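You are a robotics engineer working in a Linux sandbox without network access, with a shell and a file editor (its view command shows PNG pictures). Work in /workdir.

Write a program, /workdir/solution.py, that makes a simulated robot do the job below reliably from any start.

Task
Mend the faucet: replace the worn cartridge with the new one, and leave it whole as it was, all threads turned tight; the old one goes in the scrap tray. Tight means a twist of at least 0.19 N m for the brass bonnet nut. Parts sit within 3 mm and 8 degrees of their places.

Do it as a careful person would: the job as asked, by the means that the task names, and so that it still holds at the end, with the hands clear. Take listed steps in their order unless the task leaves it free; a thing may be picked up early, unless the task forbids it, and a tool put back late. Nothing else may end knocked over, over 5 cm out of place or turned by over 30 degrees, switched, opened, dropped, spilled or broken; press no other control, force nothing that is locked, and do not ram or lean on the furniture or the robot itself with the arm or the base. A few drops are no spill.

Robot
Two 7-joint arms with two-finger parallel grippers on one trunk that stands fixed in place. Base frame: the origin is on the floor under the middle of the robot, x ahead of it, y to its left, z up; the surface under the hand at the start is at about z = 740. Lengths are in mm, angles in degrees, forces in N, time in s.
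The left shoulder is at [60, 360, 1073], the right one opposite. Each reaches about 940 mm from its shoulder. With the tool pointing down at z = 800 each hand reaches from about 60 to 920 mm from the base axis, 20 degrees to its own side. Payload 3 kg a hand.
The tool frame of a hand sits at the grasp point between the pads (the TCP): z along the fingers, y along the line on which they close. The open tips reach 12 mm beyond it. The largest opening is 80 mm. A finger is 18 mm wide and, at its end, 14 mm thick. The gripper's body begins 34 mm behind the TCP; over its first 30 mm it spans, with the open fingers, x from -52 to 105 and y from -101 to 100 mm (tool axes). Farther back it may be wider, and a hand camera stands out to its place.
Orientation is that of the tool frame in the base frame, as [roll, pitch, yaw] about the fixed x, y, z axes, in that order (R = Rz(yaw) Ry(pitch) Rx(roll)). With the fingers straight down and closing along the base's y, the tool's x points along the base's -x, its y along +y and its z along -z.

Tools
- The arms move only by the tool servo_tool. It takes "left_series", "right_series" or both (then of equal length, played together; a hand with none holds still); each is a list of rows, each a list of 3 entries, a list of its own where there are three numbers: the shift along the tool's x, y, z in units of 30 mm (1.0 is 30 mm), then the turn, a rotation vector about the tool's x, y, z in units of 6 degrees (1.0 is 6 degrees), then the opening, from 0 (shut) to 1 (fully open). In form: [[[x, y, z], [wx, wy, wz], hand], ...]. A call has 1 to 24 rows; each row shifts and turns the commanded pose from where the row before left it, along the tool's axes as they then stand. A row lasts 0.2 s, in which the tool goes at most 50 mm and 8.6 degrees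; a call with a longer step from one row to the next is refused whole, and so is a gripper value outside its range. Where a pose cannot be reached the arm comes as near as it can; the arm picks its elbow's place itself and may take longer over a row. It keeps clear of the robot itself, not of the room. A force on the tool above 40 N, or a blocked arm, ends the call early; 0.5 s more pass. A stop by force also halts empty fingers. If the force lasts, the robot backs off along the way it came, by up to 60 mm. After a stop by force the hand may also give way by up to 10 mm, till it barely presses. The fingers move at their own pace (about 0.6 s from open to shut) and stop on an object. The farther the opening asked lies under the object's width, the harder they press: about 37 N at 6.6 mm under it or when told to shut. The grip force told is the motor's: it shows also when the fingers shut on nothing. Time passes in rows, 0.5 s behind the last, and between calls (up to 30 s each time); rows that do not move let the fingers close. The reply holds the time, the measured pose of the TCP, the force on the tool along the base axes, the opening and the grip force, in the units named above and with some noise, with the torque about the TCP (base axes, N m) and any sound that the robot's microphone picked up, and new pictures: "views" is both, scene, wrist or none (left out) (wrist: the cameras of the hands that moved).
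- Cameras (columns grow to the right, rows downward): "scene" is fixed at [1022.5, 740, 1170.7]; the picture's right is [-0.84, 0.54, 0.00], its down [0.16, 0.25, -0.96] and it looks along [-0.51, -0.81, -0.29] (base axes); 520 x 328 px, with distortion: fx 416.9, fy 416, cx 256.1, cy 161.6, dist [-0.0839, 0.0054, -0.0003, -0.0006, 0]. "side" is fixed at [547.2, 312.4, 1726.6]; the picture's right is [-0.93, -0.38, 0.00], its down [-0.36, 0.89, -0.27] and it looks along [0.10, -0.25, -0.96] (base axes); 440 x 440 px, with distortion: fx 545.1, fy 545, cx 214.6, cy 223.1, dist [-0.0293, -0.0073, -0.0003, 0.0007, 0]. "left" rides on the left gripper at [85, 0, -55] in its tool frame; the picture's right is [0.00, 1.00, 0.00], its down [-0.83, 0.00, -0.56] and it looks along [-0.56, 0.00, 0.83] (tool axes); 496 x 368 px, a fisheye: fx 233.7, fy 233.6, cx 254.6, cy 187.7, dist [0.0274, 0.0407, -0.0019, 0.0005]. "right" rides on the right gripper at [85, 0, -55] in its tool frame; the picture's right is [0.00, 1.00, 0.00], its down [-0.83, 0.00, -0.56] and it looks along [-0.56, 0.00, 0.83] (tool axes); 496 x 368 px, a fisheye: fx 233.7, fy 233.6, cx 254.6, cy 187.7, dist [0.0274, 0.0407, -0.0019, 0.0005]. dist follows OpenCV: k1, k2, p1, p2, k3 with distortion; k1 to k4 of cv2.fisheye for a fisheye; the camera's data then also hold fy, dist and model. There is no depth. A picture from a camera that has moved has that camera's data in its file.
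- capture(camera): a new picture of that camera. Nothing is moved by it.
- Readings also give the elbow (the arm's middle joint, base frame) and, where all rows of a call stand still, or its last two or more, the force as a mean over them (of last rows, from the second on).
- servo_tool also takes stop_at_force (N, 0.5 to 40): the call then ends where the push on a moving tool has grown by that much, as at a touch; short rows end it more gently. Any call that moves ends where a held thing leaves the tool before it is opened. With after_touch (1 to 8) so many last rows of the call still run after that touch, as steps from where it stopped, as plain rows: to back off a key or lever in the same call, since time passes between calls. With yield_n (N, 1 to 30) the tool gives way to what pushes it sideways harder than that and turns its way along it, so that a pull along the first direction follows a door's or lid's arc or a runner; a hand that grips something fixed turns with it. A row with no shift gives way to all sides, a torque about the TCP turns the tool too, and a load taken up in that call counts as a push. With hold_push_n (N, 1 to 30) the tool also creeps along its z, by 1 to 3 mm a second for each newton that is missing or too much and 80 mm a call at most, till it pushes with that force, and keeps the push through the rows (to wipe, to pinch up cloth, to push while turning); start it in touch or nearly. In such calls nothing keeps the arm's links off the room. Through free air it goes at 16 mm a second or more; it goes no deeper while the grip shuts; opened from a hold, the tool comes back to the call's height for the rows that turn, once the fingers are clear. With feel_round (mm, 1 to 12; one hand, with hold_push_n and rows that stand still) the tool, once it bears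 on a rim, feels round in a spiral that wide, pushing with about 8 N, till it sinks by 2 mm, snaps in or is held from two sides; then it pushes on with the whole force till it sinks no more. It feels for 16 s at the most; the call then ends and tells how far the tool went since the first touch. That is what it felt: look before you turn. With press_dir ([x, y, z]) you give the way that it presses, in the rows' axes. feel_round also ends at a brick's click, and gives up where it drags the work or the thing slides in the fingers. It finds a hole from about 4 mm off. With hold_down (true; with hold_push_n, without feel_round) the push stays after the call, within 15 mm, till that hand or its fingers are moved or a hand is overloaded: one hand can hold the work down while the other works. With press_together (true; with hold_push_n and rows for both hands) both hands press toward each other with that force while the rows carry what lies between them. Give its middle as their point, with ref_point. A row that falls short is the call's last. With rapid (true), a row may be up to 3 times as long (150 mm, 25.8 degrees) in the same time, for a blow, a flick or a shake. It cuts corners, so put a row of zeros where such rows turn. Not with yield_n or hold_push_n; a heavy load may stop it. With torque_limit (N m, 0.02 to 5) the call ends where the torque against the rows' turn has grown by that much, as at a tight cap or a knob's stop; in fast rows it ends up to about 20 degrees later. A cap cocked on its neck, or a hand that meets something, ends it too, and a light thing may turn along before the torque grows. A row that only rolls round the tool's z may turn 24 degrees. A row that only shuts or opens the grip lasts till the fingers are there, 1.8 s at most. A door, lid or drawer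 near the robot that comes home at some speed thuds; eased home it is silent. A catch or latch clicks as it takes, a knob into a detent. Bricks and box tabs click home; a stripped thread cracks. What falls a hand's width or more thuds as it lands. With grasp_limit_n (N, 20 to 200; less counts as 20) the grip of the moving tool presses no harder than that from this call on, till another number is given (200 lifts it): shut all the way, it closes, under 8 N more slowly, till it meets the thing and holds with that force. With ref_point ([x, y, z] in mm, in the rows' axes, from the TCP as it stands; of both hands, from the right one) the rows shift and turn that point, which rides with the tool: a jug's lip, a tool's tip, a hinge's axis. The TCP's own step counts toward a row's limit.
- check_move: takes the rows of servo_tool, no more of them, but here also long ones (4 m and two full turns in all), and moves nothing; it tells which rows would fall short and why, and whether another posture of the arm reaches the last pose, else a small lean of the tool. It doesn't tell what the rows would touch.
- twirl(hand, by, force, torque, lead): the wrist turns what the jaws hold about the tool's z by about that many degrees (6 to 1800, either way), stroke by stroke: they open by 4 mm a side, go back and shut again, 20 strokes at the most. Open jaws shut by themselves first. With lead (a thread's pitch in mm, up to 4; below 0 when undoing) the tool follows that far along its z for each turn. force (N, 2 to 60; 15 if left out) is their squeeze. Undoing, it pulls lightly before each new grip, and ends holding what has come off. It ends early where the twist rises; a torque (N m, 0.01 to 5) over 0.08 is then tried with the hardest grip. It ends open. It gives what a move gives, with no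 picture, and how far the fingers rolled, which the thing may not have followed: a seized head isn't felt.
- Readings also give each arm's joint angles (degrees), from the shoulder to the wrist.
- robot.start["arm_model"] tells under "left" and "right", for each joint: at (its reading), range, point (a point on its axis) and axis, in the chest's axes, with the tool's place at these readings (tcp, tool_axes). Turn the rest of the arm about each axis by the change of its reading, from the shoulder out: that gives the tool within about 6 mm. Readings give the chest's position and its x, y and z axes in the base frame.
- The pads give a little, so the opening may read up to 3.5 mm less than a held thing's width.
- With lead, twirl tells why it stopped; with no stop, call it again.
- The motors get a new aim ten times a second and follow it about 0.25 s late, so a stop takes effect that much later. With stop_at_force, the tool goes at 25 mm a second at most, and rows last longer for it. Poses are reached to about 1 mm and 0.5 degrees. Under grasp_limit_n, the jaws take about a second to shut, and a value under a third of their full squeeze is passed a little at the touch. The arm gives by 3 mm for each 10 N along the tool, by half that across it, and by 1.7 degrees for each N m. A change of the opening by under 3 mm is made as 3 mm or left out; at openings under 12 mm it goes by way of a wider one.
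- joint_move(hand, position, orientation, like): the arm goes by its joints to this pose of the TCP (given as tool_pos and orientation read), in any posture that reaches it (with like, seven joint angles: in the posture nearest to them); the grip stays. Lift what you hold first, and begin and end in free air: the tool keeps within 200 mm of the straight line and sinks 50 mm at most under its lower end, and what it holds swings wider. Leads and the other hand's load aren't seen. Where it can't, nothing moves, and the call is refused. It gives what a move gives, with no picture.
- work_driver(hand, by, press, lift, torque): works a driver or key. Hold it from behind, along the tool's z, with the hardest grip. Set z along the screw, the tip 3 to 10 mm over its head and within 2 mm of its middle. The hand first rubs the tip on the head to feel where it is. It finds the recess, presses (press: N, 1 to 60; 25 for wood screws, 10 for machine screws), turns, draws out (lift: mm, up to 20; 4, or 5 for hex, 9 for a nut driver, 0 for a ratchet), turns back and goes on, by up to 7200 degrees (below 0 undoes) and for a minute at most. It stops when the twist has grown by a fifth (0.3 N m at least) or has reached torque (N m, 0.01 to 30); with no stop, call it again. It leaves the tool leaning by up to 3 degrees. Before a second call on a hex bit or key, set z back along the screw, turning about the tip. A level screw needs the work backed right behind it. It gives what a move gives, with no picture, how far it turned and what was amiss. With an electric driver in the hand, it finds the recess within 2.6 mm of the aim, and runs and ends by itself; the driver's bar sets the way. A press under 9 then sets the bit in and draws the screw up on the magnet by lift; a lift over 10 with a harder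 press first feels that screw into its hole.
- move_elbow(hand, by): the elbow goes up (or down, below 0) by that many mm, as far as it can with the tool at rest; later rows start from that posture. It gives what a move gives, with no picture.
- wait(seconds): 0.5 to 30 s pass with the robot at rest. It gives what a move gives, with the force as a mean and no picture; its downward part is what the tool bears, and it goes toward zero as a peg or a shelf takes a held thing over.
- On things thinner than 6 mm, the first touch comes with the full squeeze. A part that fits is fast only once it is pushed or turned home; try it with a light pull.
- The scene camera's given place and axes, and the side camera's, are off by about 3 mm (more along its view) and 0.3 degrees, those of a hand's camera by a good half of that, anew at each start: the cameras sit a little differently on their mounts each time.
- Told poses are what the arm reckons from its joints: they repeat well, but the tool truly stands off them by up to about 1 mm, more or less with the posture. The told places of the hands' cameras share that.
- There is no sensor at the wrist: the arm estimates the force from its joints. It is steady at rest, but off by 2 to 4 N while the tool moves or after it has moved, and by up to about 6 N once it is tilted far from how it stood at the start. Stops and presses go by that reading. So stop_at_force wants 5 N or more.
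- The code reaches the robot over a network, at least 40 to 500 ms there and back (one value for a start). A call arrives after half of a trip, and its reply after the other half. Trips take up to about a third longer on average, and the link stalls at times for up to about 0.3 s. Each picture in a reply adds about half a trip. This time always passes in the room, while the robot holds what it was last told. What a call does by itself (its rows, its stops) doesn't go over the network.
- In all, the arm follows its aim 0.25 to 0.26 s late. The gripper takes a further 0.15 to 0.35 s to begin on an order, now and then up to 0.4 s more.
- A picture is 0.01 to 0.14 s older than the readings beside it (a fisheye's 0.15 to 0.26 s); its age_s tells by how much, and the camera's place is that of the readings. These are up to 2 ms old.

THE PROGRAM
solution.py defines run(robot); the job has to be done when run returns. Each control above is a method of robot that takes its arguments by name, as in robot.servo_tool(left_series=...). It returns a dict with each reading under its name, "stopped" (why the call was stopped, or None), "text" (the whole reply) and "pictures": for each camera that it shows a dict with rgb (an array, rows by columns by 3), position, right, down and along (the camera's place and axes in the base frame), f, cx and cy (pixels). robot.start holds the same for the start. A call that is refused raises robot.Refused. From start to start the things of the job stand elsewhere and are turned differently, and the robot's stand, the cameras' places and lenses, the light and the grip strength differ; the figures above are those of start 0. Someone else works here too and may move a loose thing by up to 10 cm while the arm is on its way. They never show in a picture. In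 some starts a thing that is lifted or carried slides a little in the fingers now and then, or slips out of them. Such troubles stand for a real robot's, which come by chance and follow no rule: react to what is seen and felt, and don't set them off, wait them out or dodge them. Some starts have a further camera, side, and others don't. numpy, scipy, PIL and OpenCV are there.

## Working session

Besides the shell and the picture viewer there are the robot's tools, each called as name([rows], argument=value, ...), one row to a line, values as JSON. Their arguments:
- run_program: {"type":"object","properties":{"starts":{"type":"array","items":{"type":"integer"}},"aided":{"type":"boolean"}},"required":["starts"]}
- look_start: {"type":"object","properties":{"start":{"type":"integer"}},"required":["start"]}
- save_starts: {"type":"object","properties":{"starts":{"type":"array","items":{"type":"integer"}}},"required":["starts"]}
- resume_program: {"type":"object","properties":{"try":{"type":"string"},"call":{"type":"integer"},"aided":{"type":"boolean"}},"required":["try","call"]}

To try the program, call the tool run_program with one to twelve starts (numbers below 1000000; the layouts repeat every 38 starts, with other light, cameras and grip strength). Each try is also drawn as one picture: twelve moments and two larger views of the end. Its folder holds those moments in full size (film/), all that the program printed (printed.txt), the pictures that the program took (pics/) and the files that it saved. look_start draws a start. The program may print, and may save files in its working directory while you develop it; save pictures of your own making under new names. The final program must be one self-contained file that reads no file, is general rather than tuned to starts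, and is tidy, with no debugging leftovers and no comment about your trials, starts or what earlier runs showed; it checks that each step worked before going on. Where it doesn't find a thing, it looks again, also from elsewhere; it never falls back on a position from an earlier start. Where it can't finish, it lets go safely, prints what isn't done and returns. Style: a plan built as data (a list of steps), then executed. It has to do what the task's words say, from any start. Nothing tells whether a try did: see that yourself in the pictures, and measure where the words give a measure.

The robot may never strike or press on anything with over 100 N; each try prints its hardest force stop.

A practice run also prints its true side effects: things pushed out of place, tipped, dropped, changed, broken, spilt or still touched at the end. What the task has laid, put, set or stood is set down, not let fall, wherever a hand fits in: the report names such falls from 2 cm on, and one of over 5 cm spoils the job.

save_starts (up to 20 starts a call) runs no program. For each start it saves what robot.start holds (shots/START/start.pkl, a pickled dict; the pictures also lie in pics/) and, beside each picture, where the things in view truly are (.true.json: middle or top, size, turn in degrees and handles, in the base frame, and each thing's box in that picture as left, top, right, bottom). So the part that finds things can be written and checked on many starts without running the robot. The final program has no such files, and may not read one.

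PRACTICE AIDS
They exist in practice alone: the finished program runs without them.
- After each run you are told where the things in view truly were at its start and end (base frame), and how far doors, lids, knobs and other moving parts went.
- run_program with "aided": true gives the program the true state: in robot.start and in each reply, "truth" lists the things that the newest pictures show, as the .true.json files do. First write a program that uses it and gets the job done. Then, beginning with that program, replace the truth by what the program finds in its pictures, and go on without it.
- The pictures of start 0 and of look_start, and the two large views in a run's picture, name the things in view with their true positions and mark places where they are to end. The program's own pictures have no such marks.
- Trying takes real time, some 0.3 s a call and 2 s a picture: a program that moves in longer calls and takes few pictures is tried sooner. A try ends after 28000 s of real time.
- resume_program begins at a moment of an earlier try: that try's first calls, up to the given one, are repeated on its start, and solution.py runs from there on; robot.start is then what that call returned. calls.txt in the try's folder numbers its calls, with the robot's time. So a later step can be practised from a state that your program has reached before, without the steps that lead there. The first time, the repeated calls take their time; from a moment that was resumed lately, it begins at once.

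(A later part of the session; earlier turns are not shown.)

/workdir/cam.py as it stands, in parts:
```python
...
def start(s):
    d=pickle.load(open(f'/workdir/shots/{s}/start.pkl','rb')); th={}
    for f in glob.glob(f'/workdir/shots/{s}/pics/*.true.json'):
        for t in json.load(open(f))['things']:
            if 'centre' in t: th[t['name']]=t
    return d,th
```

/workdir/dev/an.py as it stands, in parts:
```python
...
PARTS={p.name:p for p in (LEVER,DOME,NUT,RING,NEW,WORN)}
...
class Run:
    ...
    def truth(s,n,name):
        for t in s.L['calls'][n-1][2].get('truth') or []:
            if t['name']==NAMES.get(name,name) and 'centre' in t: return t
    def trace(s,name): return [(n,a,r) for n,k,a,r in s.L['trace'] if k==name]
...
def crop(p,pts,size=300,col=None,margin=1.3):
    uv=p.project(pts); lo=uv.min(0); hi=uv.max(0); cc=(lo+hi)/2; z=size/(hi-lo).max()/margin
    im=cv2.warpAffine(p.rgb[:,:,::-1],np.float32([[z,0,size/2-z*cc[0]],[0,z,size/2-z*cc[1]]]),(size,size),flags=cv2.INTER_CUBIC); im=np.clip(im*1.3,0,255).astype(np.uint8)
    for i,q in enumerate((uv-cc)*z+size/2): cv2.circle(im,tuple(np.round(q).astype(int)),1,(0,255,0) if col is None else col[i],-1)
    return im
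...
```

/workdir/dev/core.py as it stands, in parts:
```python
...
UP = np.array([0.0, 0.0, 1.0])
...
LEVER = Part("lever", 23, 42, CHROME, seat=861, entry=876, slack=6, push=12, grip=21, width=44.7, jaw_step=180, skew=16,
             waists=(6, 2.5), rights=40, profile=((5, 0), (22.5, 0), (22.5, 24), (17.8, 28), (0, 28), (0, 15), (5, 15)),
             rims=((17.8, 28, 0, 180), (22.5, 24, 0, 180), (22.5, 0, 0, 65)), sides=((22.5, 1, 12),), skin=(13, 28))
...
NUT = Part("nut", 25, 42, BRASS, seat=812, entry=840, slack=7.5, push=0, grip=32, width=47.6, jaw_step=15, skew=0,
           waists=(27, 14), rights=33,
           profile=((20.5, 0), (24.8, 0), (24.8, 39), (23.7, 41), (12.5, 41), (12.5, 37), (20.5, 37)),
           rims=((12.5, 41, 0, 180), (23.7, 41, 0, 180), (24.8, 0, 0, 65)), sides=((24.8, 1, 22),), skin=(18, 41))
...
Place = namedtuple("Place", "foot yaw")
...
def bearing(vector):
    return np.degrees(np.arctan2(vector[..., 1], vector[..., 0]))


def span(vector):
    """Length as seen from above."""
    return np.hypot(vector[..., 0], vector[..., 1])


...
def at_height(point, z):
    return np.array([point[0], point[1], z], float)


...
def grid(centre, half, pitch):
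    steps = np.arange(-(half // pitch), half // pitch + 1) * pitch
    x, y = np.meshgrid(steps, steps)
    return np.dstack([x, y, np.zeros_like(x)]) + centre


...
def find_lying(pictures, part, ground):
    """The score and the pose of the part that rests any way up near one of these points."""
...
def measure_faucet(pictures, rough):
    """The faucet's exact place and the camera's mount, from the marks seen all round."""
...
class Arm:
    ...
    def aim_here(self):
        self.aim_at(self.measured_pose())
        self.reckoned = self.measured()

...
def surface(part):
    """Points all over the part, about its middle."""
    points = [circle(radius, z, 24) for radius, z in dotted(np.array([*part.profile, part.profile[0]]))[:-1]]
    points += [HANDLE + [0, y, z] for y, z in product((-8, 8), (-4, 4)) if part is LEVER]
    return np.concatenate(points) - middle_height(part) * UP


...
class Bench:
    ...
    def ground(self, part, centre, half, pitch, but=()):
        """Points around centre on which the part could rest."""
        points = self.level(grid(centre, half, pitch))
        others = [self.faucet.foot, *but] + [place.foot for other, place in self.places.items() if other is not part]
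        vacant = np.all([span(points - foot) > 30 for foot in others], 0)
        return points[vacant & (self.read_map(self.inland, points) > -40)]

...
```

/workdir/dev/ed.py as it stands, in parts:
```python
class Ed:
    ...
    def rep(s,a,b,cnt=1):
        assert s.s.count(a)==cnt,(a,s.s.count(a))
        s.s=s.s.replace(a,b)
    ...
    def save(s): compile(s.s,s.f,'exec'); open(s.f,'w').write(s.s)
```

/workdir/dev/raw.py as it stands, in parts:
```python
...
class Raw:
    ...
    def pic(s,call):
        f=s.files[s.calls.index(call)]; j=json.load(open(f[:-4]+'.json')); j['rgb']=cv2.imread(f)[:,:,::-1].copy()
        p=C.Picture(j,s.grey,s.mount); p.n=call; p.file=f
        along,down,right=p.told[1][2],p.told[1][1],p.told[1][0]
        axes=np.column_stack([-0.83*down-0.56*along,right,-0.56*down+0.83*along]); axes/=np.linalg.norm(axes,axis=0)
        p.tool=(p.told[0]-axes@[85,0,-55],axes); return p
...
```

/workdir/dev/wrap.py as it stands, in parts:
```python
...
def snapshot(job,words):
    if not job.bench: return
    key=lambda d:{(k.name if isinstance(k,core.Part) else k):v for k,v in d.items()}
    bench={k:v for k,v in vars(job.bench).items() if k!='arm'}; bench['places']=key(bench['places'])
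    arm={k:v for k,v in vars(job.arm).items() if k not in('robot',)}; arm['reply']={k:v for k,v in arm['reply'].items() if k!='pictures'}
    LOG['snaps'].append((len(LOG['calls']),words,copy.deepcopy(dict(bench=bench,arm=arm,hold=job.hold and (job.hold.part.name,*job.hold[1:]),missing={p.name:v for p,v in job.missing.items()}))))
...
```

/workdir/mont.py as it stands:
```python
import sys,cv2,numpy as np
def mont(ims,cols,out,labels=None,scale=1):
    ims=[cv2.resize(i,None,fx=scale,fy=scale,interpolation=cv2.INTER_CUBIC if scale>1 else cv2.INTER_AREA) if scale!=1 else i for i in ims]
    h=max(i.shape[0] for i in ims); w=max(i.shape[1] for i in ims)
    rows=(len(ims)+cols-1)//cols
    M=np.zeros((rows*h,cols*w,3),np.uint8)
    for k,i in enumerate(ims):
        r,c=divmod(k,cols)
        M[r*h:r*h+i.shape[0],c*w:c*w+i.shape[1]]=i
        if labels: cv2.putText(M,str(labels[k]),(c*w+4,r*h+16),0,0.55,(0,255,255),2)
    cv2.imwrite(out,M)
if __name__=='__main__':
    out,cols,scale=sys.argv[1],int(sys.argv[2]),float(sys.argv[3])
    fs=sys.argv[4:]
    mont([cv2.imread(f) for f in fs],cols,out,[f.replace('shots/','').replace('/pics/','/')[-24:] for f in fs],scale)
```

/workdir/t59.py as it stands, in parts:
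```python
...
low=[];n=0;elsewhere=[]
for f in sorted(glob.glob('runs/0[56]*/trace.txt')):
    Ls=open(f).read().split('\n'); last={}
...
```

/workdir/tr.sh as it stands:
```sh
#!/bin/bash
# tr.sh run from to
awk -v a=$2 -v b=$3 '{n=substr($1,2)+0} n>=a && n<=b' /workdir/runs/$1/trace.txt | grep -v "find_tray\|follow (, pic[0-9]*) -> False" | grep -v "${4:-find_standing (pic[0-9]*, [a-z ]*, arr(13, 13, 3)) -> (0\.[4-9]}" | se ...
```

```bash
cd /workdir; cat t62.py; echo ------; cat t60.py; echo ------; cat t58.py; echo -----; cat dev/slipper.py; echo ------; cat dev/an.py; echo -----; cat dev/raw.py; echo ----; cat dev/wrap.py; ls runs | tail -40
```

```text
import sys; sys.path.insert(0,'dev')
from an import *
R=Run('069_start6'); ns=[n for n in sorted(R.L['mount']) if n>121][:4]; print(ns)
pics=[R.pic(n) for n in ns]; t=R.truth(ns[0],'nut'); print(t)
c=np.array(t['centre'],float)
cv2.imwrite('view/c1.png',np.hstack([crop(p,c+np.vstack([circle(45,-40,4),circle(45,40,4)]),380) for p in pics]))
for p in pics:
    fa=R.L['bench']['faucet']; g=at_height(fa.foot,NUT.seat)+np.arange(0,60,6.)[:,None]*UP
    print(has_colour(p.sample(p.tint,g[:,None]+circle(0.75*25,25,8)),BRASS).mean(1))
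------
import sys; sys.path.insert(0,'dev')
from raw import *
R=Raw('068_start150'); print(R.calls[:24],R.calls[-8:])
close=[R.pic(c) for c in R.calls[3:10]]
fa,R.mount=C.measure_faucet(close,C.Place(np.array([654.,-95,0]),45.)); print(fa,R.mount)
pics=[R.pic(c) for c in R.calls[10:14]]
on=C.at_height(fa.foot,C.LEVER.seat)+np.arange(0,60,2.)[:,None]*C.UP
s,p=C.find_lying(pics,C.LEVER,on); print(s,p)
m=C.standing(C.LEVER,C.Place(on[0],fa.yaw))
for q in pics:
    print(q.n,C.pose_scores([q],C.LEVER,m.middle[None],m.axes[None],3.)*1.5,C.handle_scores(q,m.middle[None],m.axes[None]),C.find_standing(q,C.LEVER,C.grid(on[0],8,0.7)),C.has_colour(q.sample(q.tint,on[:1,None]+C.circle(17,23,8)),C.CHROME).mean())
sheet(pics+[R.pic(c) for c in R.calls[-4:]],'view/c1.png')
------
import sys,glob,re,pickle; sys.path.insert(0,'dev')
import numpy as np, cv2
sys.argv=['x']
import core as C
class OldPart:
    def __new__(cls,*a): return {p.name:p for p in vars(C).values() if isinstance(p,C.Part)}[a[0]]
class U(pickle.Unpickler):
    def find_class(s,m,n): return OldPart if n=='Part' else super().find_class(m,n)
tiles=[];seen=set()
for f in sorted(glob.glob('runs/0[56]*/log.pkl'),reverse=True):
    try: L=U(open(f,'rb')).load()
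    except Exception as e: continue
    st=int(re.search(r'start(\d+)',f).group(1))
    if 'bench' not in L or 'inland' not in L['bench'] or 'base' in L or st%38 in seen: continue
    b=L['bench']; seen.add(st%38); n=int(b['room'].size**.5+.5)
    S,R,I=b['spots'].reshape(n,n,3),b['room'].reshape(n,n),b['inland'].reshape(n,n)
    im=np.zeros((n,n,3),np.uint8); im[I>0]=(70,70,70); im[R>0]=(110,150,190); im[R>38]=(140,200,240)
    im=cv2.resize(im,None,fx=4,fy=4,interpolation=0); px=lambda p:tuple(int(v) for v in (p[:2]-S[0,0,:2])/3+2)
    cv2.circle(im,px(b['faucet'].foot),8,(255,255,255),-1); cv2.line(im,px(b['faucet'].foot),px(C.placed([184,0,0],b['faucet'])),(255,255,255),3)
    cv2.polylines(im,[np.array([px(p) for p in C.placed([[55,42,0],[-55,42,0],[-55,-42,0],[55,-42,0]],b['tray'])])],True,(0,0,255),1)
    out=[]
    sn=[s for s in L['snaps'] if s[1]=='put the worn cartridge in the tray']
    if sn:
        for k,p in sn[0][2]['bench']['places'].items():
            if k.startswith('worn'): continue
            col={'lever':(0,255,0),'dome':(255,0,255),'nut':(0,200,255),'ring':(0,0,255)}.get(k,(255,0,0)); cv2.circle(im,px(p.foot),6,col,-1)
            x,y=(p.foot[:2]-S[0,0,:2])/12; out.append(f'{k[:4]} {I[int(y+.5),int(x+.5)]:.0f}')
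    cv2.circle(im,px(np.zeros(3)),20,(200,200,200),2)
    cv2.putText(im,f.split('/')[1],(3,12),0,0.4,(255,255,255)); tiles.append(im); print(f.split('/')[1],'faucet',I[n//2,n//2],out)
tiles=tiles[:20]; tiles+=[tiles[0]*0]*(-len(tiles)%5)
cv2.imwrite('view/b1.png',np.vstack([np.hstack(tiles[i:i+5]) for i in range(0,len(tiles),5)]))
-----
"""Dev test: the harness opens the jaws a little in mid-carry, to practise the recovery."""
import numpy as np, core as C, wrap as W
NAMES={'lever':'faucet lever','dome':'chrome dome','nut':'brass bonnet nut','ring':'limit ring','new cartridge':'new cartridge','worn cartridge':'worn cartridge'}
class Floor(BaseException): pass
def run(robot,share=0.45,seed=0,**k):
    rng=np.random.default_rng(seed+int(abs(robot.start['left_tool_pos'][0]*10+robot.start['pictures']['left']['rgb'].mean()*1000)))
    servo=C.Arm.servo; S={'due':None,'done':set(),'thuds':0}; grip=C.Job.grip; loc=C.Job.locate
    def g(job,part):
        key=part,job.bench.on_faucet(part); grip(job,part); S['due']=None
        if key not in S['done']:
            S['done'].add(key)
            if rng.random()<share: S['due']=int(rng.choice([rng.integers(1,5),rng.integers(3,18),rng.integers(3,18)])); S['part']=part
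    def g2(job,part):
        if part is C.NUT and S['due'] is not None and S['part'] is part and job.bench.on_faucet(part): return grip(job,part)
        return g(job,part)
    C.Job.grip=g2
    def s(arm,rows,**o):
        job=W.LOG.get('job'); free=job and isinstance(job.hold,C.Hold) and job.hold.part is S.get('part') and not o and (arm.pos[2]>900 or arm.reading('tool_pos')[2]>900)
        if free and S['due'] is not None:
            if S['due']>=len(rows): S['due']-=len(rows)
            else:
                n=S['due']; S['due']=None; gap=(arm.reading('finger_gap')+3.5)/80
                rows=[r if i<n else [r[0],r[1],float(gap)] for i,r in enumerate(rows[:n+3])]
                rows+=[[*C.STILL,float(gap)]]*max(n+3-len(rows),0)
                servo(arm,rows[-24:] if len(rows)<=24 else rows[:24]); heard=arm.reply['text'].count('thud'); arm.aim_here(); arm.reply['stopped']=None
                pos=arm.pos.copy(); arm.set_jaws(0); heard+=arm.reply['text'].count('thud')
                S['at']=pos; C.print('SLIP',S['part'].name,np.round(pos),'inland',int(job.bench.read_map(job.bench.inland,pos[None])[0]),'thuds',heard)
                raise C.Mishap('slip')
        return servo(arm,rows,**o)
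    C.Arm.servo=s
    def l(job,part):
        look=job.look_round; seen=[]
        def lr(*a):
            n=len(W.LOG['calls']); r=look(*a)
            ts=[t for c in W.LOG['calls'][n:] for t in c[2].get('truth') or [] if t['name']==NAMES[part.name] and 'centre' in t]
            if ts: seen.append(ts[-1]); W.note(f"TRUTH {part.name} {ts[-1]['centre']} tilt {ts[-1].get('tilt')}")
            if ts and ts[-1]['centre'][2]<700: C.print('FLOOR',part.name); raise Floor
            return r
        job.look_round=lr
        try: r=loc(job,part)
        finally: del job.look_round
        if 'at' in S: C.print('  rests',int(C.span(r.middle-S.pop('at'))),'mm off, tilt',int(np.degrees(np.arccos(r.axes[2,2]))),'z',int(r.middle[2]))
        if seen and C.span(np.array(seen[-1]['centre'])-r.middle)>(45 if part is C.LEVER else 15): C.print('  FALSE',seen[-1]['centre'],np.round(r.middle))
        return r
    C.Job.locate=l
    try: W.run(robot,**k)
    except Floor: pass
------
import sys,pickle,glob,os,cv2,numpy as np
sys.path.insert(0,'/workdir'); sys.path.insert(0,'/workdir/dev')
import core
from core import *
from mont import mont
np.set_printoptions(precision=2,suppress=True,linewidth=200)
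NAMES={'lever':'faucet lever','dome':'chrome dome','nut':'brass bonnet nut','ring':'limit ring','new cartridge':'new cartridge','worn cartridge':'worn cartridge'}
PARTS={p.name:p for p in (LEVER,DOME,NUT,RING,NEW,WORN)}
class OldPart:
    def __new__(cls,*a): return PARTS[a[0]]
class OldHold:
    def __new__(cls,*a): return Hold(*(list(a)+[0]*9)[:len(Hold._fields)])
class U(pickle.Unpickler):
    def find_class(s,m,n): return {'Part':OldPart,'Hold':OldHold}.get(n) or super().find_class(m,n)
class Run:
    def __init__(s,d):
        s.d=d if os.path.isdir(d) else glob.glob(f'/workdir/runs/{d}')[0]; s.L=U(open(s.d+'/log.pkl','rb')).load(); s.name=os.path.basename(s.d); s.start=int(s.name.split('start')[1])
    def pic(s,n,final=True):
        side,mount,tool=s.L['mount'][n]; data=dict(s.L['calls'][n-1][2]['pictures'][side]); data['rgb']=cv2.imread(s.file(n))[:,:,::-1].copy()
        if final and side==s.L.get('side'): mount=s.L['mount'][max(s.L['mount'])][1]
        p=Picture(data,s.grey(side),mount); p.tool=tool; p.n=n; return p
    def grey(s,side):
        if not hasattr(s,'g'): s.g={}
        if side not in s.g: s.g[side]=np.concatenate([cv2.imread(s.file(k))[-12:-4:2,100:400:4,::-1] for k in [k for k in sorted(s.L['mount']) if s.L['mount'][k][0]==side][:10]])
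        return s.g[side]
    def file(s,n):
        fs=sorted((f for f in glob.glob(s.d+'/pics/*.png') if int(os.path.basename(f).split('_')[0])>0),key=lambda f:int(os.path.basename(f).split('_')[0])); ns=sorted(s.L['mount'])
        return fs[len(fs)-len(ns)+ns.index(n)]
    def truth(s,n,name):
        for t in s.L['calls'][n-1][2].get('truth') or []:
            if t['name']==NAMES.get(name,name) and 'centre' in t: return t
    def trace(s,name): return [(n,a,r) for n,k,a,r in s.L['trace'] if k==name]
def runs(*pats): return [Run(d) for p in pats for d in sorted(glob.glob(f'/workdir/runs/{p}_start*'),key=lambda d:int(d.split('start')[-1])) if os.path.exists(d+'/log.pkl')]
def crop(p,pts,size=300,col=None,margin=1.3):
    uv=p.project(pts); lo=uv.min(0); hi=uv.max(0); cc=(lo+hi)/2; z=size/(hi-lo).max()/margin
    im=cv2.warpAffine(p.rgb[:,:,::-1],np.float32([[z,0,size/2-z*cc[0]],[0,z,size/2-z*cc[1]]]),(size,size),flags=cv2.INTER_CUBIC); im=np.clip(im*1.3,0,255).astype(np.uint8)
    for i,q in enumerate((uv-cc)*z+size/2): cv2.circle(im,tuple(np.round(q).astype(int)),1,(0,255,0) if col is None else col[i],-1)
    return im
def held_points(p,part,off,pitch):
    tcp,axes=p.tool; A=axes*[-1,1,-1]@upright_axes(0.,-pitch); foot=tcp+A@off
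    return foot,A,foot+outline(part)[0]@(A*[-1,-1,1]).T
-----
"""Pictures of untraced runs."""
import sys,glob,json,os,cv2,numpy as np
sys.path.insert(0,'/workdir'); sys.path.insert(0,'/workdir/dev')
import core as C
np.set_printoptions(precision=2,suppress=True,linewidth=200)
class Raw:
    def __init__(s,name):
        s.d='/workdir/runs/'+name; s.files=[f for f in sorted(glob.glob(s.d+'/pics/*.png'),key=lambda f:int(os.path.basename(f).split('_')[0])) if not os.path.basename(f).startswith('000')]
        s.calls=[int(l.split()[0]) for l in open(s.d+'/calls.txt') if 'capture' in l]; s.mount=np.zeros(6)
        s.side=s.files[-1].split('_')[-1][:-4]
        s.grey=np.concatenate([cv2.imread(f)[-12:-4:2,100:400:4,::-1] for f in s.files if s.side in f][:12])
    def pic(s,call):
        f=s.files[s.calls.index(call)]; j=json.load(open(f[:-4]+'.json')); j['rgb']=cv2.imread(f)[:,:,::-1].copy()
        p=C.Picture(j,s.grey,s.mount); p.n=call; p.file=f
        along,down,right=p.told[1][2],p.told[1][1],p.told[1][0]
        axes=np.column_stack([-0.83*down-0.56*along,right,-0.56*down+0.83*along]); axes/=np.linalg.norm(axes,axis=0)
        p.tool=(p.told[0]-axes@[85,0,-55],axes); return p
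def sheet(pics,name,cols=4,scale=0.8):
    ims=[]
    for p in pics:
        im=cv2.resize(p.rgb[:,:,::-1],None,fx=scale,fy=scale); t,a=p.tool
        cv2.putText(im,f'{p.n} {np.round(t).astype(int)} h{C.bearing(a[:,1])-90:.0f} l{np.degrees(np.arcsin(-a[2,0])):.0f}',(3,12),0,0.4,(0,255,255)); ims.append(im)
    ims+=[ims[0]*0]*(-len(ims)%cols); cv2.imwrite(name,np.vstack([np.hstack(ims[i:i+cols]) for i in range(0,len(ims),cols)]))
----
"""Development wrapper: records calls and traces the core."""
import sys,pickle,time,traceback,functools,copy,glob
sys.path.insert(0,'/workdir/dev')
import numpy as np, core
np.set_printoptions(precision=2,suppress=True,linewidth=220)
LOG={'calls':[],'trace':[],'snaps':[]}; T=open('trace.txt','w') if __name__!='__main__' else None
def short(x):
    if isinstance(x,core.Part): return x.name
    if isinstance(x,core.Hold): return f'Hold({x.part.name},{x.offset},p{x.pitch:.1f},y{x.yaw:.1f})'
    if isinstance(x,core.Catch): return f'Catch({x.part.name},{x.pose.middle},up{x.pose.axes[:,2]},lean{x.lean:.0f},h{x.height:.1f},w{x.width:.1f})'
    if isinstance(x,core.Pose): return f'Pose({x.middle} tilt{np.degrees(np.arccos(x.axes[2,2])):.0f} top>{core.bearing(x.axes[:,2]):.0f} x{x.axes[:,0]})'
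    if isinstance(x,list) and len(x) and isinstance(x[0],tuple): return ''
    if isinstance(x,core.Picture): return f'pic{getattr(x,"n","")}'
    if isinstance(x,(core.Job,core.Bench,core.Arm)) or callable(x): return ''
    if isinstance(x,np.ndarray): return str(x) if x.size<7 else f'arr{x.shape}'
    if isinstance(x,(float,np.floating)): return f'{x:.2f}'
    if isinstance(x,(tuple,list)): return '('+', '.join(map(short,x))+')'
    return str(x)
def note(s): T.write(f'[{len(LOG["calls"])}] {s}\n'); T.flush()
class Proxy:
    def __init__(s,robot): s.r=robot; s.Refused=robot.Refused; s.start=robot.start; LOG['start']=robot.start
    def __getattr__(s,name):
        f=getattr(s.r,name)
        def call(**k):
            try: rep=f(**k)
            except s.r.Refused as e: LOG['calls'].append((name,k,{'refused':str(e)})); note(f'REFUSED {e}'); raise
            slim={a:b for a,b in rep.items() if a!='pictures'}; slim['pictures']={c:{a:b for a,b in p.items() if a!='rgb'} for c,p in rep.get('pictures',{}).items()}
            LOG['calls'].append((name,k,slim))
            if name in('move_elbow','check_move'): note(f"   {name} {rep.get(k.get('hand','')+'_elbow')} {rep['text'][:300] if name=='check_move' else rep[k['hand']+'_joint angles']}")
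            if name=='servo_tool':
                side='left' if 'left_series' in k else 'right'; g=lambda n:rep[f'{side}_{n}']
                extra=[l for l in rep['text'].split('\n') if not l.startswith(('left','right','chest','time_s','stopped','truth'))]
                note(f"   mv{len(k[side+'_series'])} t{rep['time_s']} {g('tool_pos')} {g('orientation')} F{g('wrist_force')} Tz{g('torque')[2]} g{g('finger_gap')} { {a:b for a,b in k.items() if 'series' not in a} or ''} {'STOP '+rep['stopped'].replace('the force on the tool changed by as much as was asked','force').replace('the torque grew by the amount asked; the commanded pose is now the measured one','torque').replace('; the commanded pose now lies on the row'+chr(39)+'s line, as far along as the tool got','')[:200] if rep['stopped'] else ''} {extra or ''}{[(t['yaw'],t['centre'][2]) for t in rep.get('truth') or [] if 'nut' in t['name']] if 'job' in LOG and LOG['job'].hold and LOG['job'].hold.part is core.NUT else ''}")
            return rep
        return call
def traced(owner,name,before=False):
    if not hasattr(owner,name): return
    f=getattr(owner,name)
    @functools.wraps(f)
    def g(*a,**k):
        if before: note(f'> {name} {short(a)}')
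        t=time.process_time(); r=f(*a,**k); dt=time.process_time()-t
        if not before: note(f'{name} {short(a)} -> {short(r)}'+(f' {dt:.1f}s' if dt>0.5 else '')); LOG['trace'].append((len(LOG['calls']),name,[getattr(x,'n',x) if isinstance(x,core.Picture) else x for x in a if isinstance(x,(core.Part,core.Hold,core.Picture))],r))
        return r
    setattr(owner,name,g)
def snapshot(job,words):
    if not job.bench: return
    key=lambda d:{(k.name if isinstance(k,core.Part) else k):v for k,v in d.items()}
    bench={k:v for k,v in vars(job.bench).items() if k!='arm'}; bench['places']=key(bench['places'])
    arm={k:v for k,v in vars(job.arm).items() if k not in('robot',)}; arm['reply']={k:v for k,v in arm['reply'].items() if k!='pictures'}
    LOG['snaps'].append((len(LOG['calls']),words,copy.deepcopy(dict(bench=bench,arm=arm,hold=job.hold and (job.hold.part.name,*job.hold[1:]),missing={p.name:v for p,v in job.missing.items()}))))
class OldPart:
    def __new__(cls,*a): return {p.name:p for p in vars(core).values() if isinstance(p,core.Part)}[a[0]]
class U(pickle.Unpickler):
    def find_class(s,m,n): return OldPart if n=='Part' else super().find_class(m,n)
def restore(robot,run,call):
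    L=U(open(glob.glob(f'/workdir/runs/{run}/log.pkl')[0],'rb')).load(); n,words,S=[s for s in L['snaps'] if s[0]==call][0]
    LOG['calls']+=L['calls'][:call]; LOG['base']=(run,call)
    P={p.name:p for p in vars(core).values() if isinstance(p,core.Part)}
    arm=core.Arm.__new__(core.Arm); vars(arm).update(S['arm'],robot=robot); vars(arm).setdefault('body_views',[])
    if arm.camera.ndim==1: c=L['start']['pictures'][arm.side]; arm.camera=np.array([arm.camera,*(np.array([c[k] for k in core.CAMERA_POSE[1:]])@core.Rotation.from_euler('xyz',L['start'][arm.side+'_orientation'],degrees=True).as_matrix())])
    bench=core.Bench.__new__(core.Bench); vars(bench).update(S['bench'],arm=arm); bench.places={P[k]:v for k,v in bench.places.items()}; vars(bench).setdefault('failed',[]); vars(bench).setdefault('inland',bench.room*0+150)
    if bench.spots.ndim==2: n=int(len(bench.spots)**.5+.5); bench.spots=bench.spots.reshape(n,n,3); bench.room=bench.room.reshape(n,n); bench.inland=bench.inland.reshape(n,n)
    return dict(arm=arm,bench=bench,hold=S['hold'] and core.Hold(P[S['hold'][0]],*S['hold'][1:]),missing={P[k]:v for k,v in dict(S['missing']).items()}),words
def install():
    look=core.Arm.look
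    def look2(self): p=look(self); p.n=len(LOG['calls']); LOG.setdefault('mount',{})[p.n]=(self.side,self.mount.copy(),self.measured()); LOG['calls'][-1][2]['pictures'][self.side]['position']=p.told[0]; LOG['calls'][-1][2]['pictures'][self.side].update(zip(core.CAMERA_POSE[1:],p.told[1])); return p
    core.Arm.look=look2
    for n in ('find_standing','find_held','find_tray','find_faucet','measure_faucet','find_leaflet','peak_yaw','find_lying'): traced(core,n)
    for n in ('best_pose','follow','lying_grasp'): traced(core.Bench,n)
    for n in ('take','set_down','grip','release','locate','read_yaw','lower_onto_faucet','check_seated','stand_up','tip','let_down','shift'): traced(core.Job,n,True)
    ins=core.Job.inspect
    def ins2(self,*a): r=ins(self,*a); note(short(self.hold)); return r
    core.Job.inspect=ins2
    def pr(*a): s=' '.join(map(str,a)); note('PRINT '+s); s.endswith(': slip.') or print(f'[{len(LOG["calls"])}]',s.replace('While trying to ','').replace('; the commanded pose is now the measured one','')[:120])
    core.print=pr
def run(robot,steps=None,extra=None,resume=None):
    install(); proxy=Proxy(robot); first=0; init=core.Job.__init__; core.PLAN[:]=core.PLAN[:steps]+(extra or [])
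    if resume:
        state,words=restore(proxy,*resume); first=[w for w,*_ in core.PLAN].index(words)
        def init(self,r): vars(self).update(state)
    def init2(self,r): init(self,r); LOG['job']=self
    core.Job.__init__=init2
    def mark(words,step):
        def g(job,*a): note('STEP '+words); snapshot(job,words); return step(job,*a)
        return g
    core.PLAN[:]=[(w,mark(w,s),*p) for w,s,*p in core.PLAN[first:]]
    try: core.run(proxy)
    except Exception: note(traceback.format_exc()); print(traceback.format_exc()[-600:])
    finally:
        j=LOG.pop('job',None)
        if j and j.bench: LOG['bench']={k:v for k,v in vars(j.bench).items() if k!='arm'}; LOG['side']=j.arm.side
        pickle.dump(LOG,open('log.pkl','wb'))
def which(robot,*options):
    for run,call in options:
        rep=U(open(f'/workdir/runs/{run}/log.pkl','rb')).load()['calls'][call-1][2]
        if 'left_tool_pos' in rep:
            if all(np.allclose(rep[k],robot.start.get(k,0),atol=3) for k in ('left_tool_pos','right_tool_pos')): return run,call
        elif all(c in robot.start['pictures'] and np.allclose(p['position'],robot.start['pictures'][c]['position'],atol=5) for c,p in rep['pictures'].items()): return run,call
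    raise SystemExit('no resume point')
063_start134
063_start138
064_start0
065_start1
065_start11
065_start12
065_start138
065_start16
065_start19
065_start5
065_start7
066_start11
066_start16
066_start19
067_start10
067_start14
067_start2
067_start3
068_start144
068_start145
068_start146
068_start147
068_start148
068_start149
068_start150
068_start151
068_start152
068_start153
068_start154
068_start155
069_start144
069_start150
069_start152
069_start4
069_start6
069_start8
070_start10
070_start13
070_start14
070_start15
```

```bash
cd /workdir; cat dev/ed.py; cat > e1.py <<'EOF'
import sys; sys.path.insert(0,'dev')
from ed import Ed
e=Ed()
e.rep('''def find_lying(pictures, part, ground):
    """The score and the pose of the part that rests any way up near one of these points."""
''','''def find_lying(pictures, part, ground, tilts):
    """The score and the pose of the part that rests near one of these points, with about one of these tilts."""
''')
e.rep('''    on_side = product(range(0, 360, 15), (90, 109) if part.width < part.radius else (90,))
    yaws, tilts = np.array([(0, 0), (0, 180), *on_side], float).T
''','''    yaws, tilts = np.array([(yaw, tilt) for tilt in tilts
                            for yaw in np.linspace(0, 360, round(23 * np.sin(np.radians(tilt))) + 1, False)]).T
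''')
e.rep('''        perches = bench.seat(part).foot + np.arange(0.0, 60.0, 2.0)[:, None] * UP
''','''        seat, on_side = bench.seat(part).foot, (90, 109) if part.width < part.radius else (90,)
        perches = np.concatenate([grid(seat + z * UP, 12, 3.0).reshape(-1, 3) for z in range(0, 50, 3)])
''')
e.rep('''            tops = [find_lying(pictures, part, bench.ground(part, centre, half, 3.0, refuted))]
            if span(perches[0] - centre) < half and all(span(perches[0] - guess) > 15 for guess in refuted):
                tops.append(find_lying(pictures, part, perches))
''','''            tops = [find_lying(pictures, part, bench.ground(part, centre, half, 3.0, refuted), (0, 180, *on_side))]
            if span(seat - centre) < half and all(span(seat - guess) > 20 for guess in refuted):
                tops.append(find_lying(pictures, part, perches, (0, 15, 30, 45)))
''')
e.save()
EOF
python3 e1.py; cat > t63.py <<'EOF'
import sys,time; sys.path.insert(0,'dev')
from an import *
import raw
def perch(pics,part,fa):
    seat=at_height(fa.foot,part.seat); P=np.concatenate([grid(seat + z * UP, 12, 3.0).reshape(-1, 3) for z in range(0, 50, 3)])
    t=time.time(); s,p=find_lying(pics,part,P,(0,15,30,45)); 
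    if p is not None: print(part.name,round(s,2),p.middle-seat,'tilt',round(np.degrees(np.arccos(p.axes[2,2]))),round(bearing(p.axes[:,2])),f'{time.time()-t:.1f}s')
    return s,p
def show(pics,part,p): return np.hstack([crop(q,p.middle+surface(part)[::3]@p.axes.T,380) for q in pics])
R=Run('069_start6'); ns=[n for n in sorted(R.L['mount']) if n>121][:4]
pics=[R.pic(n) for n in ns]; fa=R.L['bench']['faucet']; print(R.truth(ns[0],'nut'),fa)
s,p=perch(pics,NUT,fa); a=show(pics,NUT,p)
R=raw.Raw('068_start150'); close=[R.pic(c) for c in R.calls[3:10]]
fa,R.mount=measure_faucet(close,Place(np.array([654.,-95,0]),45.)); pics=[R.pic(c) for c in R.calls[10:14]]
s,p=perch(pics,LEVER,fa); cv2.imwrite('view/c1.png',np.vstack([a,show(pics,LEVER,p)]))
EOF
python3 t63.py
```

```text
class Ed:
    def __init__(s,f='/workdir/dev/core.py'): s.f=f; s.s=open(f).read()
    def rep(s,a,b,cnt=1):
        assert s.s.count(a)==cnt,(a,s.s.count(a))
        s.s=s.s.replace(a,b)
    def between(s,a,b,new):
        assert s.s.count(a)==1,(a,s.s.count(a))
        i=s.s.index(a); j=s.s.index(b,i+1); s.s=s.s[:i]+new+s.s[j:]
    def save(s): compile(s.s,s.f,'exec'); open(s.f,'w').write(s.s)
{'name': 'brass bonnet nut', 'centre': [625.0, -69.0, 855.0], 'size': [48.0, 48.0, 42.0], 'yaw': 16.0, 'tilt': 29, 'foot_top_z': [823.0, 887.0]} Place(foot=array([619.03, -60.27,   0.  ]), yaw=np.float64(45.01488891797718))
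nut 0.47 [ 6.67 -9.36 43.56] tilt 29 -66 4.0s
lever 0.42 [ 3.29  3.35 22.78] tilt 18 47 3.1s
```

View /workdir/view/c1.png

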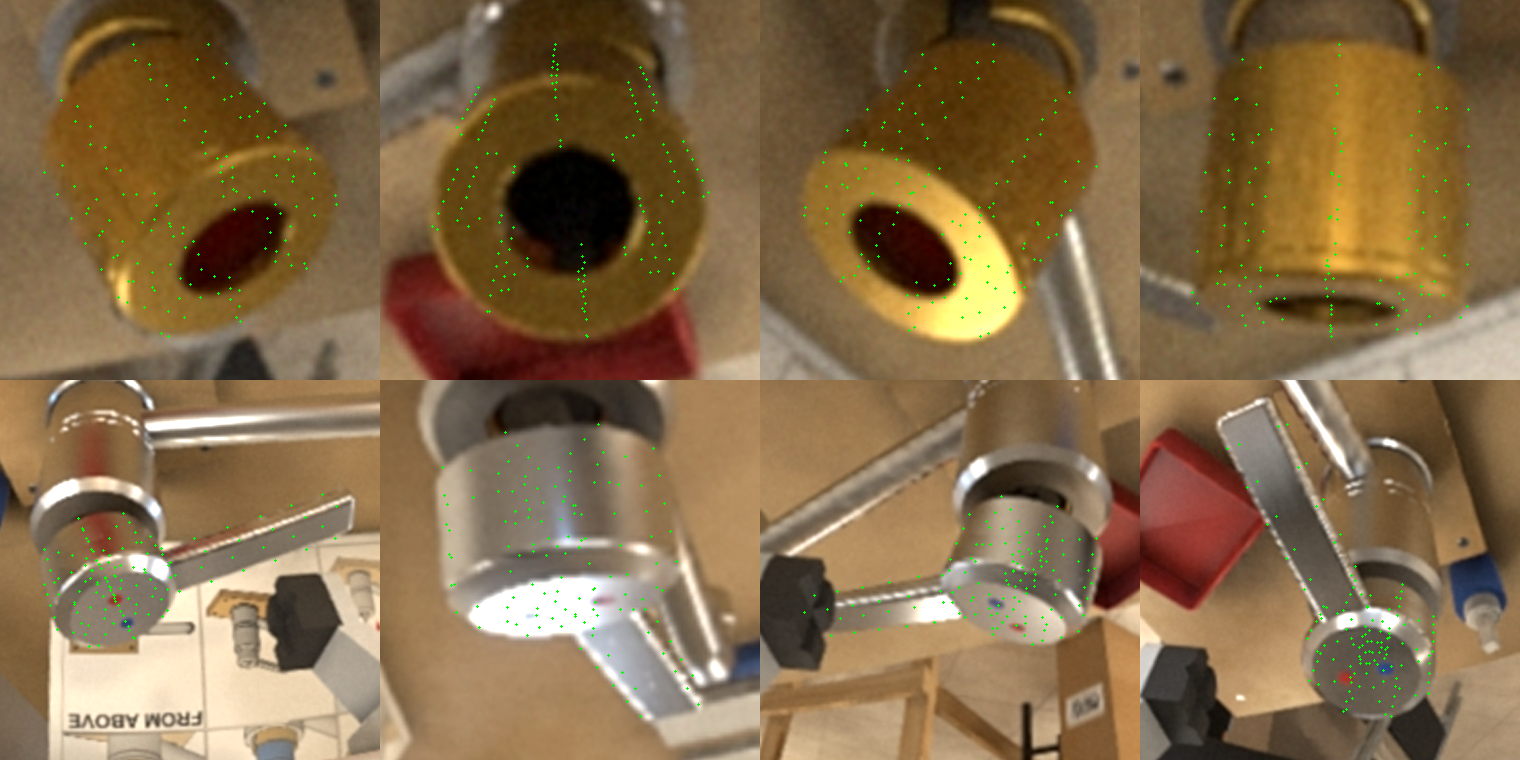

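```bash
cd /workdir; cat > t64.py <<'EOF'
import sys,time,re; sys.path.insert(0,'dev')
from an import *
def perch(pics,part,fa):
    seat=at_height(fa.foot,part.seat); P=np.concatenate([grid(seat + z * UP, 12, 3.0).reshape(-1, 3) for z in range(0, 50, 3)])
    s,p=find_lying(pics,part,P,(0,15,30,45)); return s,p,seat
k=int(sys.argv[1])
ds=[d for d in sorted(glob.glob('runs/0[4567]*_start*')) if os.path.exists(d+'/log.pkl') and os.path.exists(d+'/trace.txt')]
for d in ds[k::2]:
    ls=re.findall(r'\[(\d+)\] > locate \(, ([a-z ]+)\)',open(d+'/trace.txt').read())
    if not ls: continue
    try: R=Run(d); fa=R.L['bench']['faucet']
    except Exception as e: continue
    done=set()
    for n,name in ls:
        if name in done: continue
        ns=[m for m in sorted(R.L['mount']) if m>int(n)][:4]
        try: pics=[R.pic(m) for m in ns]
        except Exception as e: continue
        if len(pics)<4 or span(np.mean([p.tool[0] for p in pics],0)-fa.foot)>110: continue
        done.add(name); part=PARTS[name]; s,p,seat=perch(pics,part,fa); t=[x for x in (R.truth(m,name) for m in ns) if x]
        print(R.name,n,name,round(s,2),'' if p is None else (np.round(p.middle-seat),round(np.degrees(np.arccos(p.axes[2,2])))),'| truth',t and (np.round(np.array(t[0]['centre'])-seat),t[0].get('tilt')),flush=True)
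EOF
(python3 t64.py 0 > o0.txt &  python3 t64.py 1 > o1.txt; wait); cat o0.txt o1.txt | sort -k3,3 | cut -c1-150
```

```text
054_start79 320 dome 0.16 (array([ 5.,  1., 25.]), 4) | truth (array([-88., 174., -46.]), 0)
066_start11 611 dome 0.18 (array([-7.,  7., 56.]), 28) | truth []
069_start6 52 dome 0.37 (array([-0., -1., 25.]), 1) | truth (array([-0.,  0., 25.]), 0)
069_start8 53 dome 0.41 (array([ 0., -0., 25.]), 1) | truth (array([ 1., -1., 25.]), 0)
048_start9 66 lever 0.18 (array([ 6.,  3., 19.]), 18) | truth (array([ -44., -157., -107.]), 174)
050_start9 65 lever 0.19 (array([ 3.,  4., 23.]), 30) | truth (array([ -30.,  -83., -103.]), 90)
056_start82 316 lever 0.21 (array([-8.,  9., 22.]), 28) | truth (array([  42.,  -66., -101.]), 0)
057_start82 314 lever 0.22 (array([-6.,  9., 19.]), 16) | truth (array([  41.,  -86., -101.]), 0)
059_start99 35 lever 0.16 (array([ 6., 10., 69.]), 17) | truth (array([-231.,   95., -112.]), 179)
060_start99 35 lever 0.15 (array([ 6.,  7., 67.]), 16) | truth (array([ -74.,   85., -103.]), 90)
069_start152 37 lever 0.18 (array([-1., -8., 74.]), 42) | truth (array([-493., -146., -807.]), 180)
051_start73 164 new cartridge 0.0  | truth (array([-133.,   64.,  -46.]), 90)
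051_start40 105 nut 0.5 (array([ 0.,  0., 26.]), 1) | truth (array([ 0., -0., 25.]), 0)
065_start5 105 nut 0.52 (array([ 0.,  0., 25.]), 0) | truth (array([ 0.,  0., 25.]), 0)
069_start144 273 nut 0.0  | truth (array([ -86., 2249., -787.]), 90)
069_start150 105 nut 0.0  | truth []
069_start6 122 nut 0.47 (array([ 7., -9., 44.]), 29) | truth (array([ 6., -9., 43.]), 29)
```

```bash
cd /workdir; grep -n "STEP\|PRINT\|locate" runs/069_start6/trace.txt | head -20; ./tr.sh 069_start6 116 124 | cut -c1-220; sed -n 118,125p runs/069_start6/calls.txt | cut -c1-150; sed -n 30,40p runs/068_start150/calls.txt | cut -c1-150
```

```text
1:[0] STEP find the faucet, the tray and the new cartridge
29:[26] STEP take off the lever
56:[42] STEP take off the dome
68:[51] PRINT While trying to take off the dome: the arm was stopped (stopped in row 3 (right hand): the held thing left the tool; the commanded pose is now the measured one).
71:[52] > locate (, dome)
79:[60] STEP take off the dome
107:[76] STEP unscrew the nut
165:[121] PRINT SLIP nut [628. -76. 936.] inland 200 thuds 0
166:[121] PRINT While trying to unscrew the nut: slip.
169:[122] > locate (, nut)
268:[234] PRINT While trying to unscrew the nut: the nut is not to be seen.
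270:[234] > locate (, nut)
381:[362] PRINT While trying to unscrew the nut: the nut is not to be seen.
383:[363] PRINT Not done: unscrew the nut; take off the ring; put the worn cartridge in the tray; push in the new cartridge; put the ring back; put the nut back; tighten the nut; push the dome back on; push the lever back on; take the hand away.
[116]    mv1 t201.2 [618.9, -60.2, 846.2] [180.0, 0.0, 128.3] F[-1.1, -0.5, -1.0] Tz-0.32 g49.4   [(145.0, 837.0)]
[117]    mv16 t204.9 [619.0, -60.1, 846.7] [-179.9, -0.1, 18.7] F[-1.0, -2.2, -1.3] Tz-0.23 g49.4 {'tl': 1.0}  [(35.0, 838.0)]
[118]    mv4 t206.3 [618.8, -60.0, 851.5] [-179.9, -0.1, 18.5] F[-1.9, -0.2, -1.6] Tz-0.26 g49.4   [(35.0, 842.0)]
[119]    mv3 t207.4 [618.5, -60.4, 935.2] [-179.9, -0.1, 18.4] F[-1.6, 0.2, -1.6] Tz-0.3 g49.4   [(35.0, 926.0)]
[119] > set_down (, )
[119] best_pose (, nut, 28) -> ([ 691.03 -192.27  772.  ], -41.80, 0.00)
[120]    mv4 t209.3 [627.8, -76.0, 935.6] [179.8, 0.0, -11.7] F[-1.8, 0.3, 0.6] Tz-0.23 g53.3   [(16.0, 855.0)]
[121]    mv1 t211.0 [627.8, -76.8, 935.1] [179.8, 0.0, -11.6] F[-0.9, 0.0, 1.2] Tz-0.11 g0.0   [(16.0, 855.0)]
[121] PRINT SLIP nut [628. -76. 936.] inland 200 thuds 0
[121] PRINT While trying to unscrew the nut: slip.
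[122]    mv1 t212.4 [627.8, -76.8, 935.1] [179.8, 0.0, -11.6] F[-0.9, 0.0, 1.3] Tz-0.1 g79.8   
[122] > stand_up (, nut)
[122] > locate (, nut)
[123]    mv8 t214.5 [668.5, -56.4, 934.2] [179.9, -0.3, 26.7] F[-2.9, -1.0, 0.8] Tz-0.06 g79.8   
118 206.3 s servo_tool
119 207.4 s servo_tool
120 209.3 s servo_tool
121 211.0 s servo_tool
122 212.4 s servo_tool
123 214.5 s servo_tool
124 214.6 s capture
125 218.2 s servo_tool
30 47.8 s servo_tool
31 48.7 s servo_tool
32 50.5 s servo_tool
33 53.2 s servo_tool
34 54.5 s servo_tool
35 56.2 s servo_tool
36 60.3 s servo_tool
37 60.5 s capture
38 64.1 s servo_tool
39 64.3 s capture
40 67.9 s servo_tool
```

```bash
cd /workdir; cat > dev/lost.py <<'EOF'
"""Dev test: goes on from a moment at which a part has just been lost, with the knowledge of an earlier snapshot."""
import numpy as np, core as C, wrap as W
def run(robot,snap,part,last=None,steps=None):
    restore=W.restore
    def r(proxy,run,call):
        state,words=restore(proxy,run,call); arm=state['arm']; arm.reply=robot.start; arm.aim_here(); arm.opening=80.
        state['bench'].places.pop(part,None); state['hold']=None; state['missing']={part:arm.pos if last is None else np.array(last,float)}
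        return state,words
    W.restore=r
    W.run(robot,resume=snap,steps=steps)
EOF
cat > solution.py <<'EOF'
import sys; sys.path.insert(0,'/workdir/dev')
import lost, core as C
def run(robot):
    if robot.start['time_s']>100: lost.run(robot,('069_start6',76),C.NUT,steps=5)
    else: lost.run(robot,('069_start150',SNAP),C.LEVER,steps=3)
EOF
grep -n STEP runs/069_start150/trace.txt | head -3; sed -n 26,36p runs/068_start150/calls.txt; cat runs/068_start150/printed.txt | head
```

```text
1:[0] STEP find the faucet, the tray and the new cartridge
29:[26] STEP take off the lever
58:[42] STEP take off the dome
26 38.3 s capture
27 44.6 s servo_tool
28 45.6 s move_elbow
29 46.7 s servo_tool
30 47.8 s servo_tool
31 48.7 s servo_tool
32 50.5 s servo_tool
33 53.2 s servo_tool
34 54.5 s servo_tool
35 56.2 s servo_tool
36 60.3 s servo_tool
While trying to take off the lever: the arm was stopped (stopped in row 2 (right hand): the held thing left the tool; the commanded pose is now the measured one).
While trying to take off the lever: the lever is not to be seen.
While trying to take off the lever: the arm was stopped (out of reach).
While trying to take off the lever: the arm was stopped (out of reach).
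While trying to take off the lever: the arm was stopped (out of reach).
Not done: take off the lever; take off the dome; unscrew the nut; take off the ring; put the worn cartridge in the tray; push in the new cartridge; put the ring back; put the nut back; tighten the nut; push the dome back on; push the lever back on; take the hand away.
```

```bash
cd /workdir; sed -i 's/SNAP/26/' solution.py; cat solution.py
```

```text
import sys; sys.path.insert(0,'/workdir/dev')
import lost, core as C
def run(robot):
    if robot.start['time_s']>100: lost.run(robot,('069_start6',76),C.NUT,steps=5)
    else: lost.run(robot,('069_start150',26),C.LEVER,steps=3)
```

resume_program(try="069_start6", call=122, aided=true)

```text
start 6: the program ran to its end; ended at 315 s after 50 calls; force stops 0; side effects: none; picture: runs/071_start6/film.png
truly, at the start (base frame, mm): new cartridge middle [476.0, 3.0, 777.0], turned 50.0 degrees; faucet lever middle [644.0, -35.0, 879.0], turned -135.0 degrees; chrome dome middle [619.0, -60.0, 834.0], turned -135.0 degrees; scrap tray top [560.0, 105.0, 744.0], turned -141.0 degrees; scrap tray middle [560.0, 105.0, 752.0], turned -141.0 degrees; blue liner tile middle [745.0, 250.0, 748.0], turned -45.0 degrees; green tile middle [764.0, 320.0, 745.0], turned -135.0 degrees; faucet leaflet middle [866.0, -166.0, 873.0], turned -120.0 degrees; blue liner tile middle [841.0, 155.0, 748.0], turned -45.0 degrees; patterned tile middle [820.0, 264.0, 745.0], turned 45.0 degrees
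truly, at the end (base frame, mm): new cartridge middle [476.0, 3.0, 777.0], turned 50.0 degrees; limit ring middle [391.0, -36.0, 744.0], turned 165.0 degrees; faucet lever middle [600.0, -208.0, 760.0], turned -165.0 degrees; brass bonnet nut middle [690.0, -192.0, 761.0], turned -139.0 degrees; chrome dome middle [512.0, -121.0, 764.0], turned 169.0 degrees; worn cartridge middle [620.0, -62.0, 840.0], turned -135.0 degrees; scrap tray top [560.0, 105.0, 744.0], turned -141.0 degrees; scrap tray middle [560.0, 105.0, 752.0], turned -141.0 degrees
[126] The faucet is mended.
```

resume_program(try="068_start150", call=35, aided=true)

```text
start 150: the program ran to its end; ended at 167 s after 45 calls; force stops 0; side effects: none; picture: runs/072_start150/film.png
truly, at the start (base frame, mm): new cartridge middle [611.0, -190.0, 777.0], turned 151.0 degrees; faucet lever middle [679.0, -70.0, 879.0], turned -135.0 degrees; chrome dome middle [654.0, -95.0, 834.0], turned -135.0 degrees; scrap tray top [573.0, 11.0, 744.0], turned 163.0 degrees; scrap tray middle [573.0, 11.0, 752.0], turned 163.0 degrees
truly, at the end (base frame, mm): new cartridge middle [611.0, -190.0, 777.0], turned 151.0 degrees; faucet lever middle [492.0, -102.0, 760.0], turned -101.0 degrees; brass bonnet nut middle [654.0, -95.0, 833.0], turned -135.0 degrees; chrome dome middle [702.0, 96.0, 764.0], turned 105.0 degrees; worn cartridge middle [656.0, -97.0, 839.0], turned -135.0 degrees; scrap tray top [573.0, 11.0, 744.0], turned 163.0 degrees; blue liner tile middle [781.0, 215.0, 748.0], turned -45.0 degrees; scrap tray middle [573.0, 11.0, 752.0], turned 163.0 degrees; blue liner tile middle [876.0, 119.0, 748.0], turned -45.0 degrees; patterned tile middle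 [856.0, 229.0, 745.0], turned 45.0 degrees; green tile middle [800.0, 285.0, 745.0], turned -135.0 degrees; long white tile middle [930.0, 155.0, 745.0], turned -45.0 degrees; patterned tile middle [911.0, 285.0, 745.0], turned -135.0 degrees; green tile middle [856.0, 341.0, 745.0], turned -135.0 degrees; long white tile middle [986.0, 211.0, 745.0], turned -45.0 degrees; faucet leaflet middle [907.0, -200.0, 873.0], turned -151.0 degrees
[71] The faucet is mended.
```

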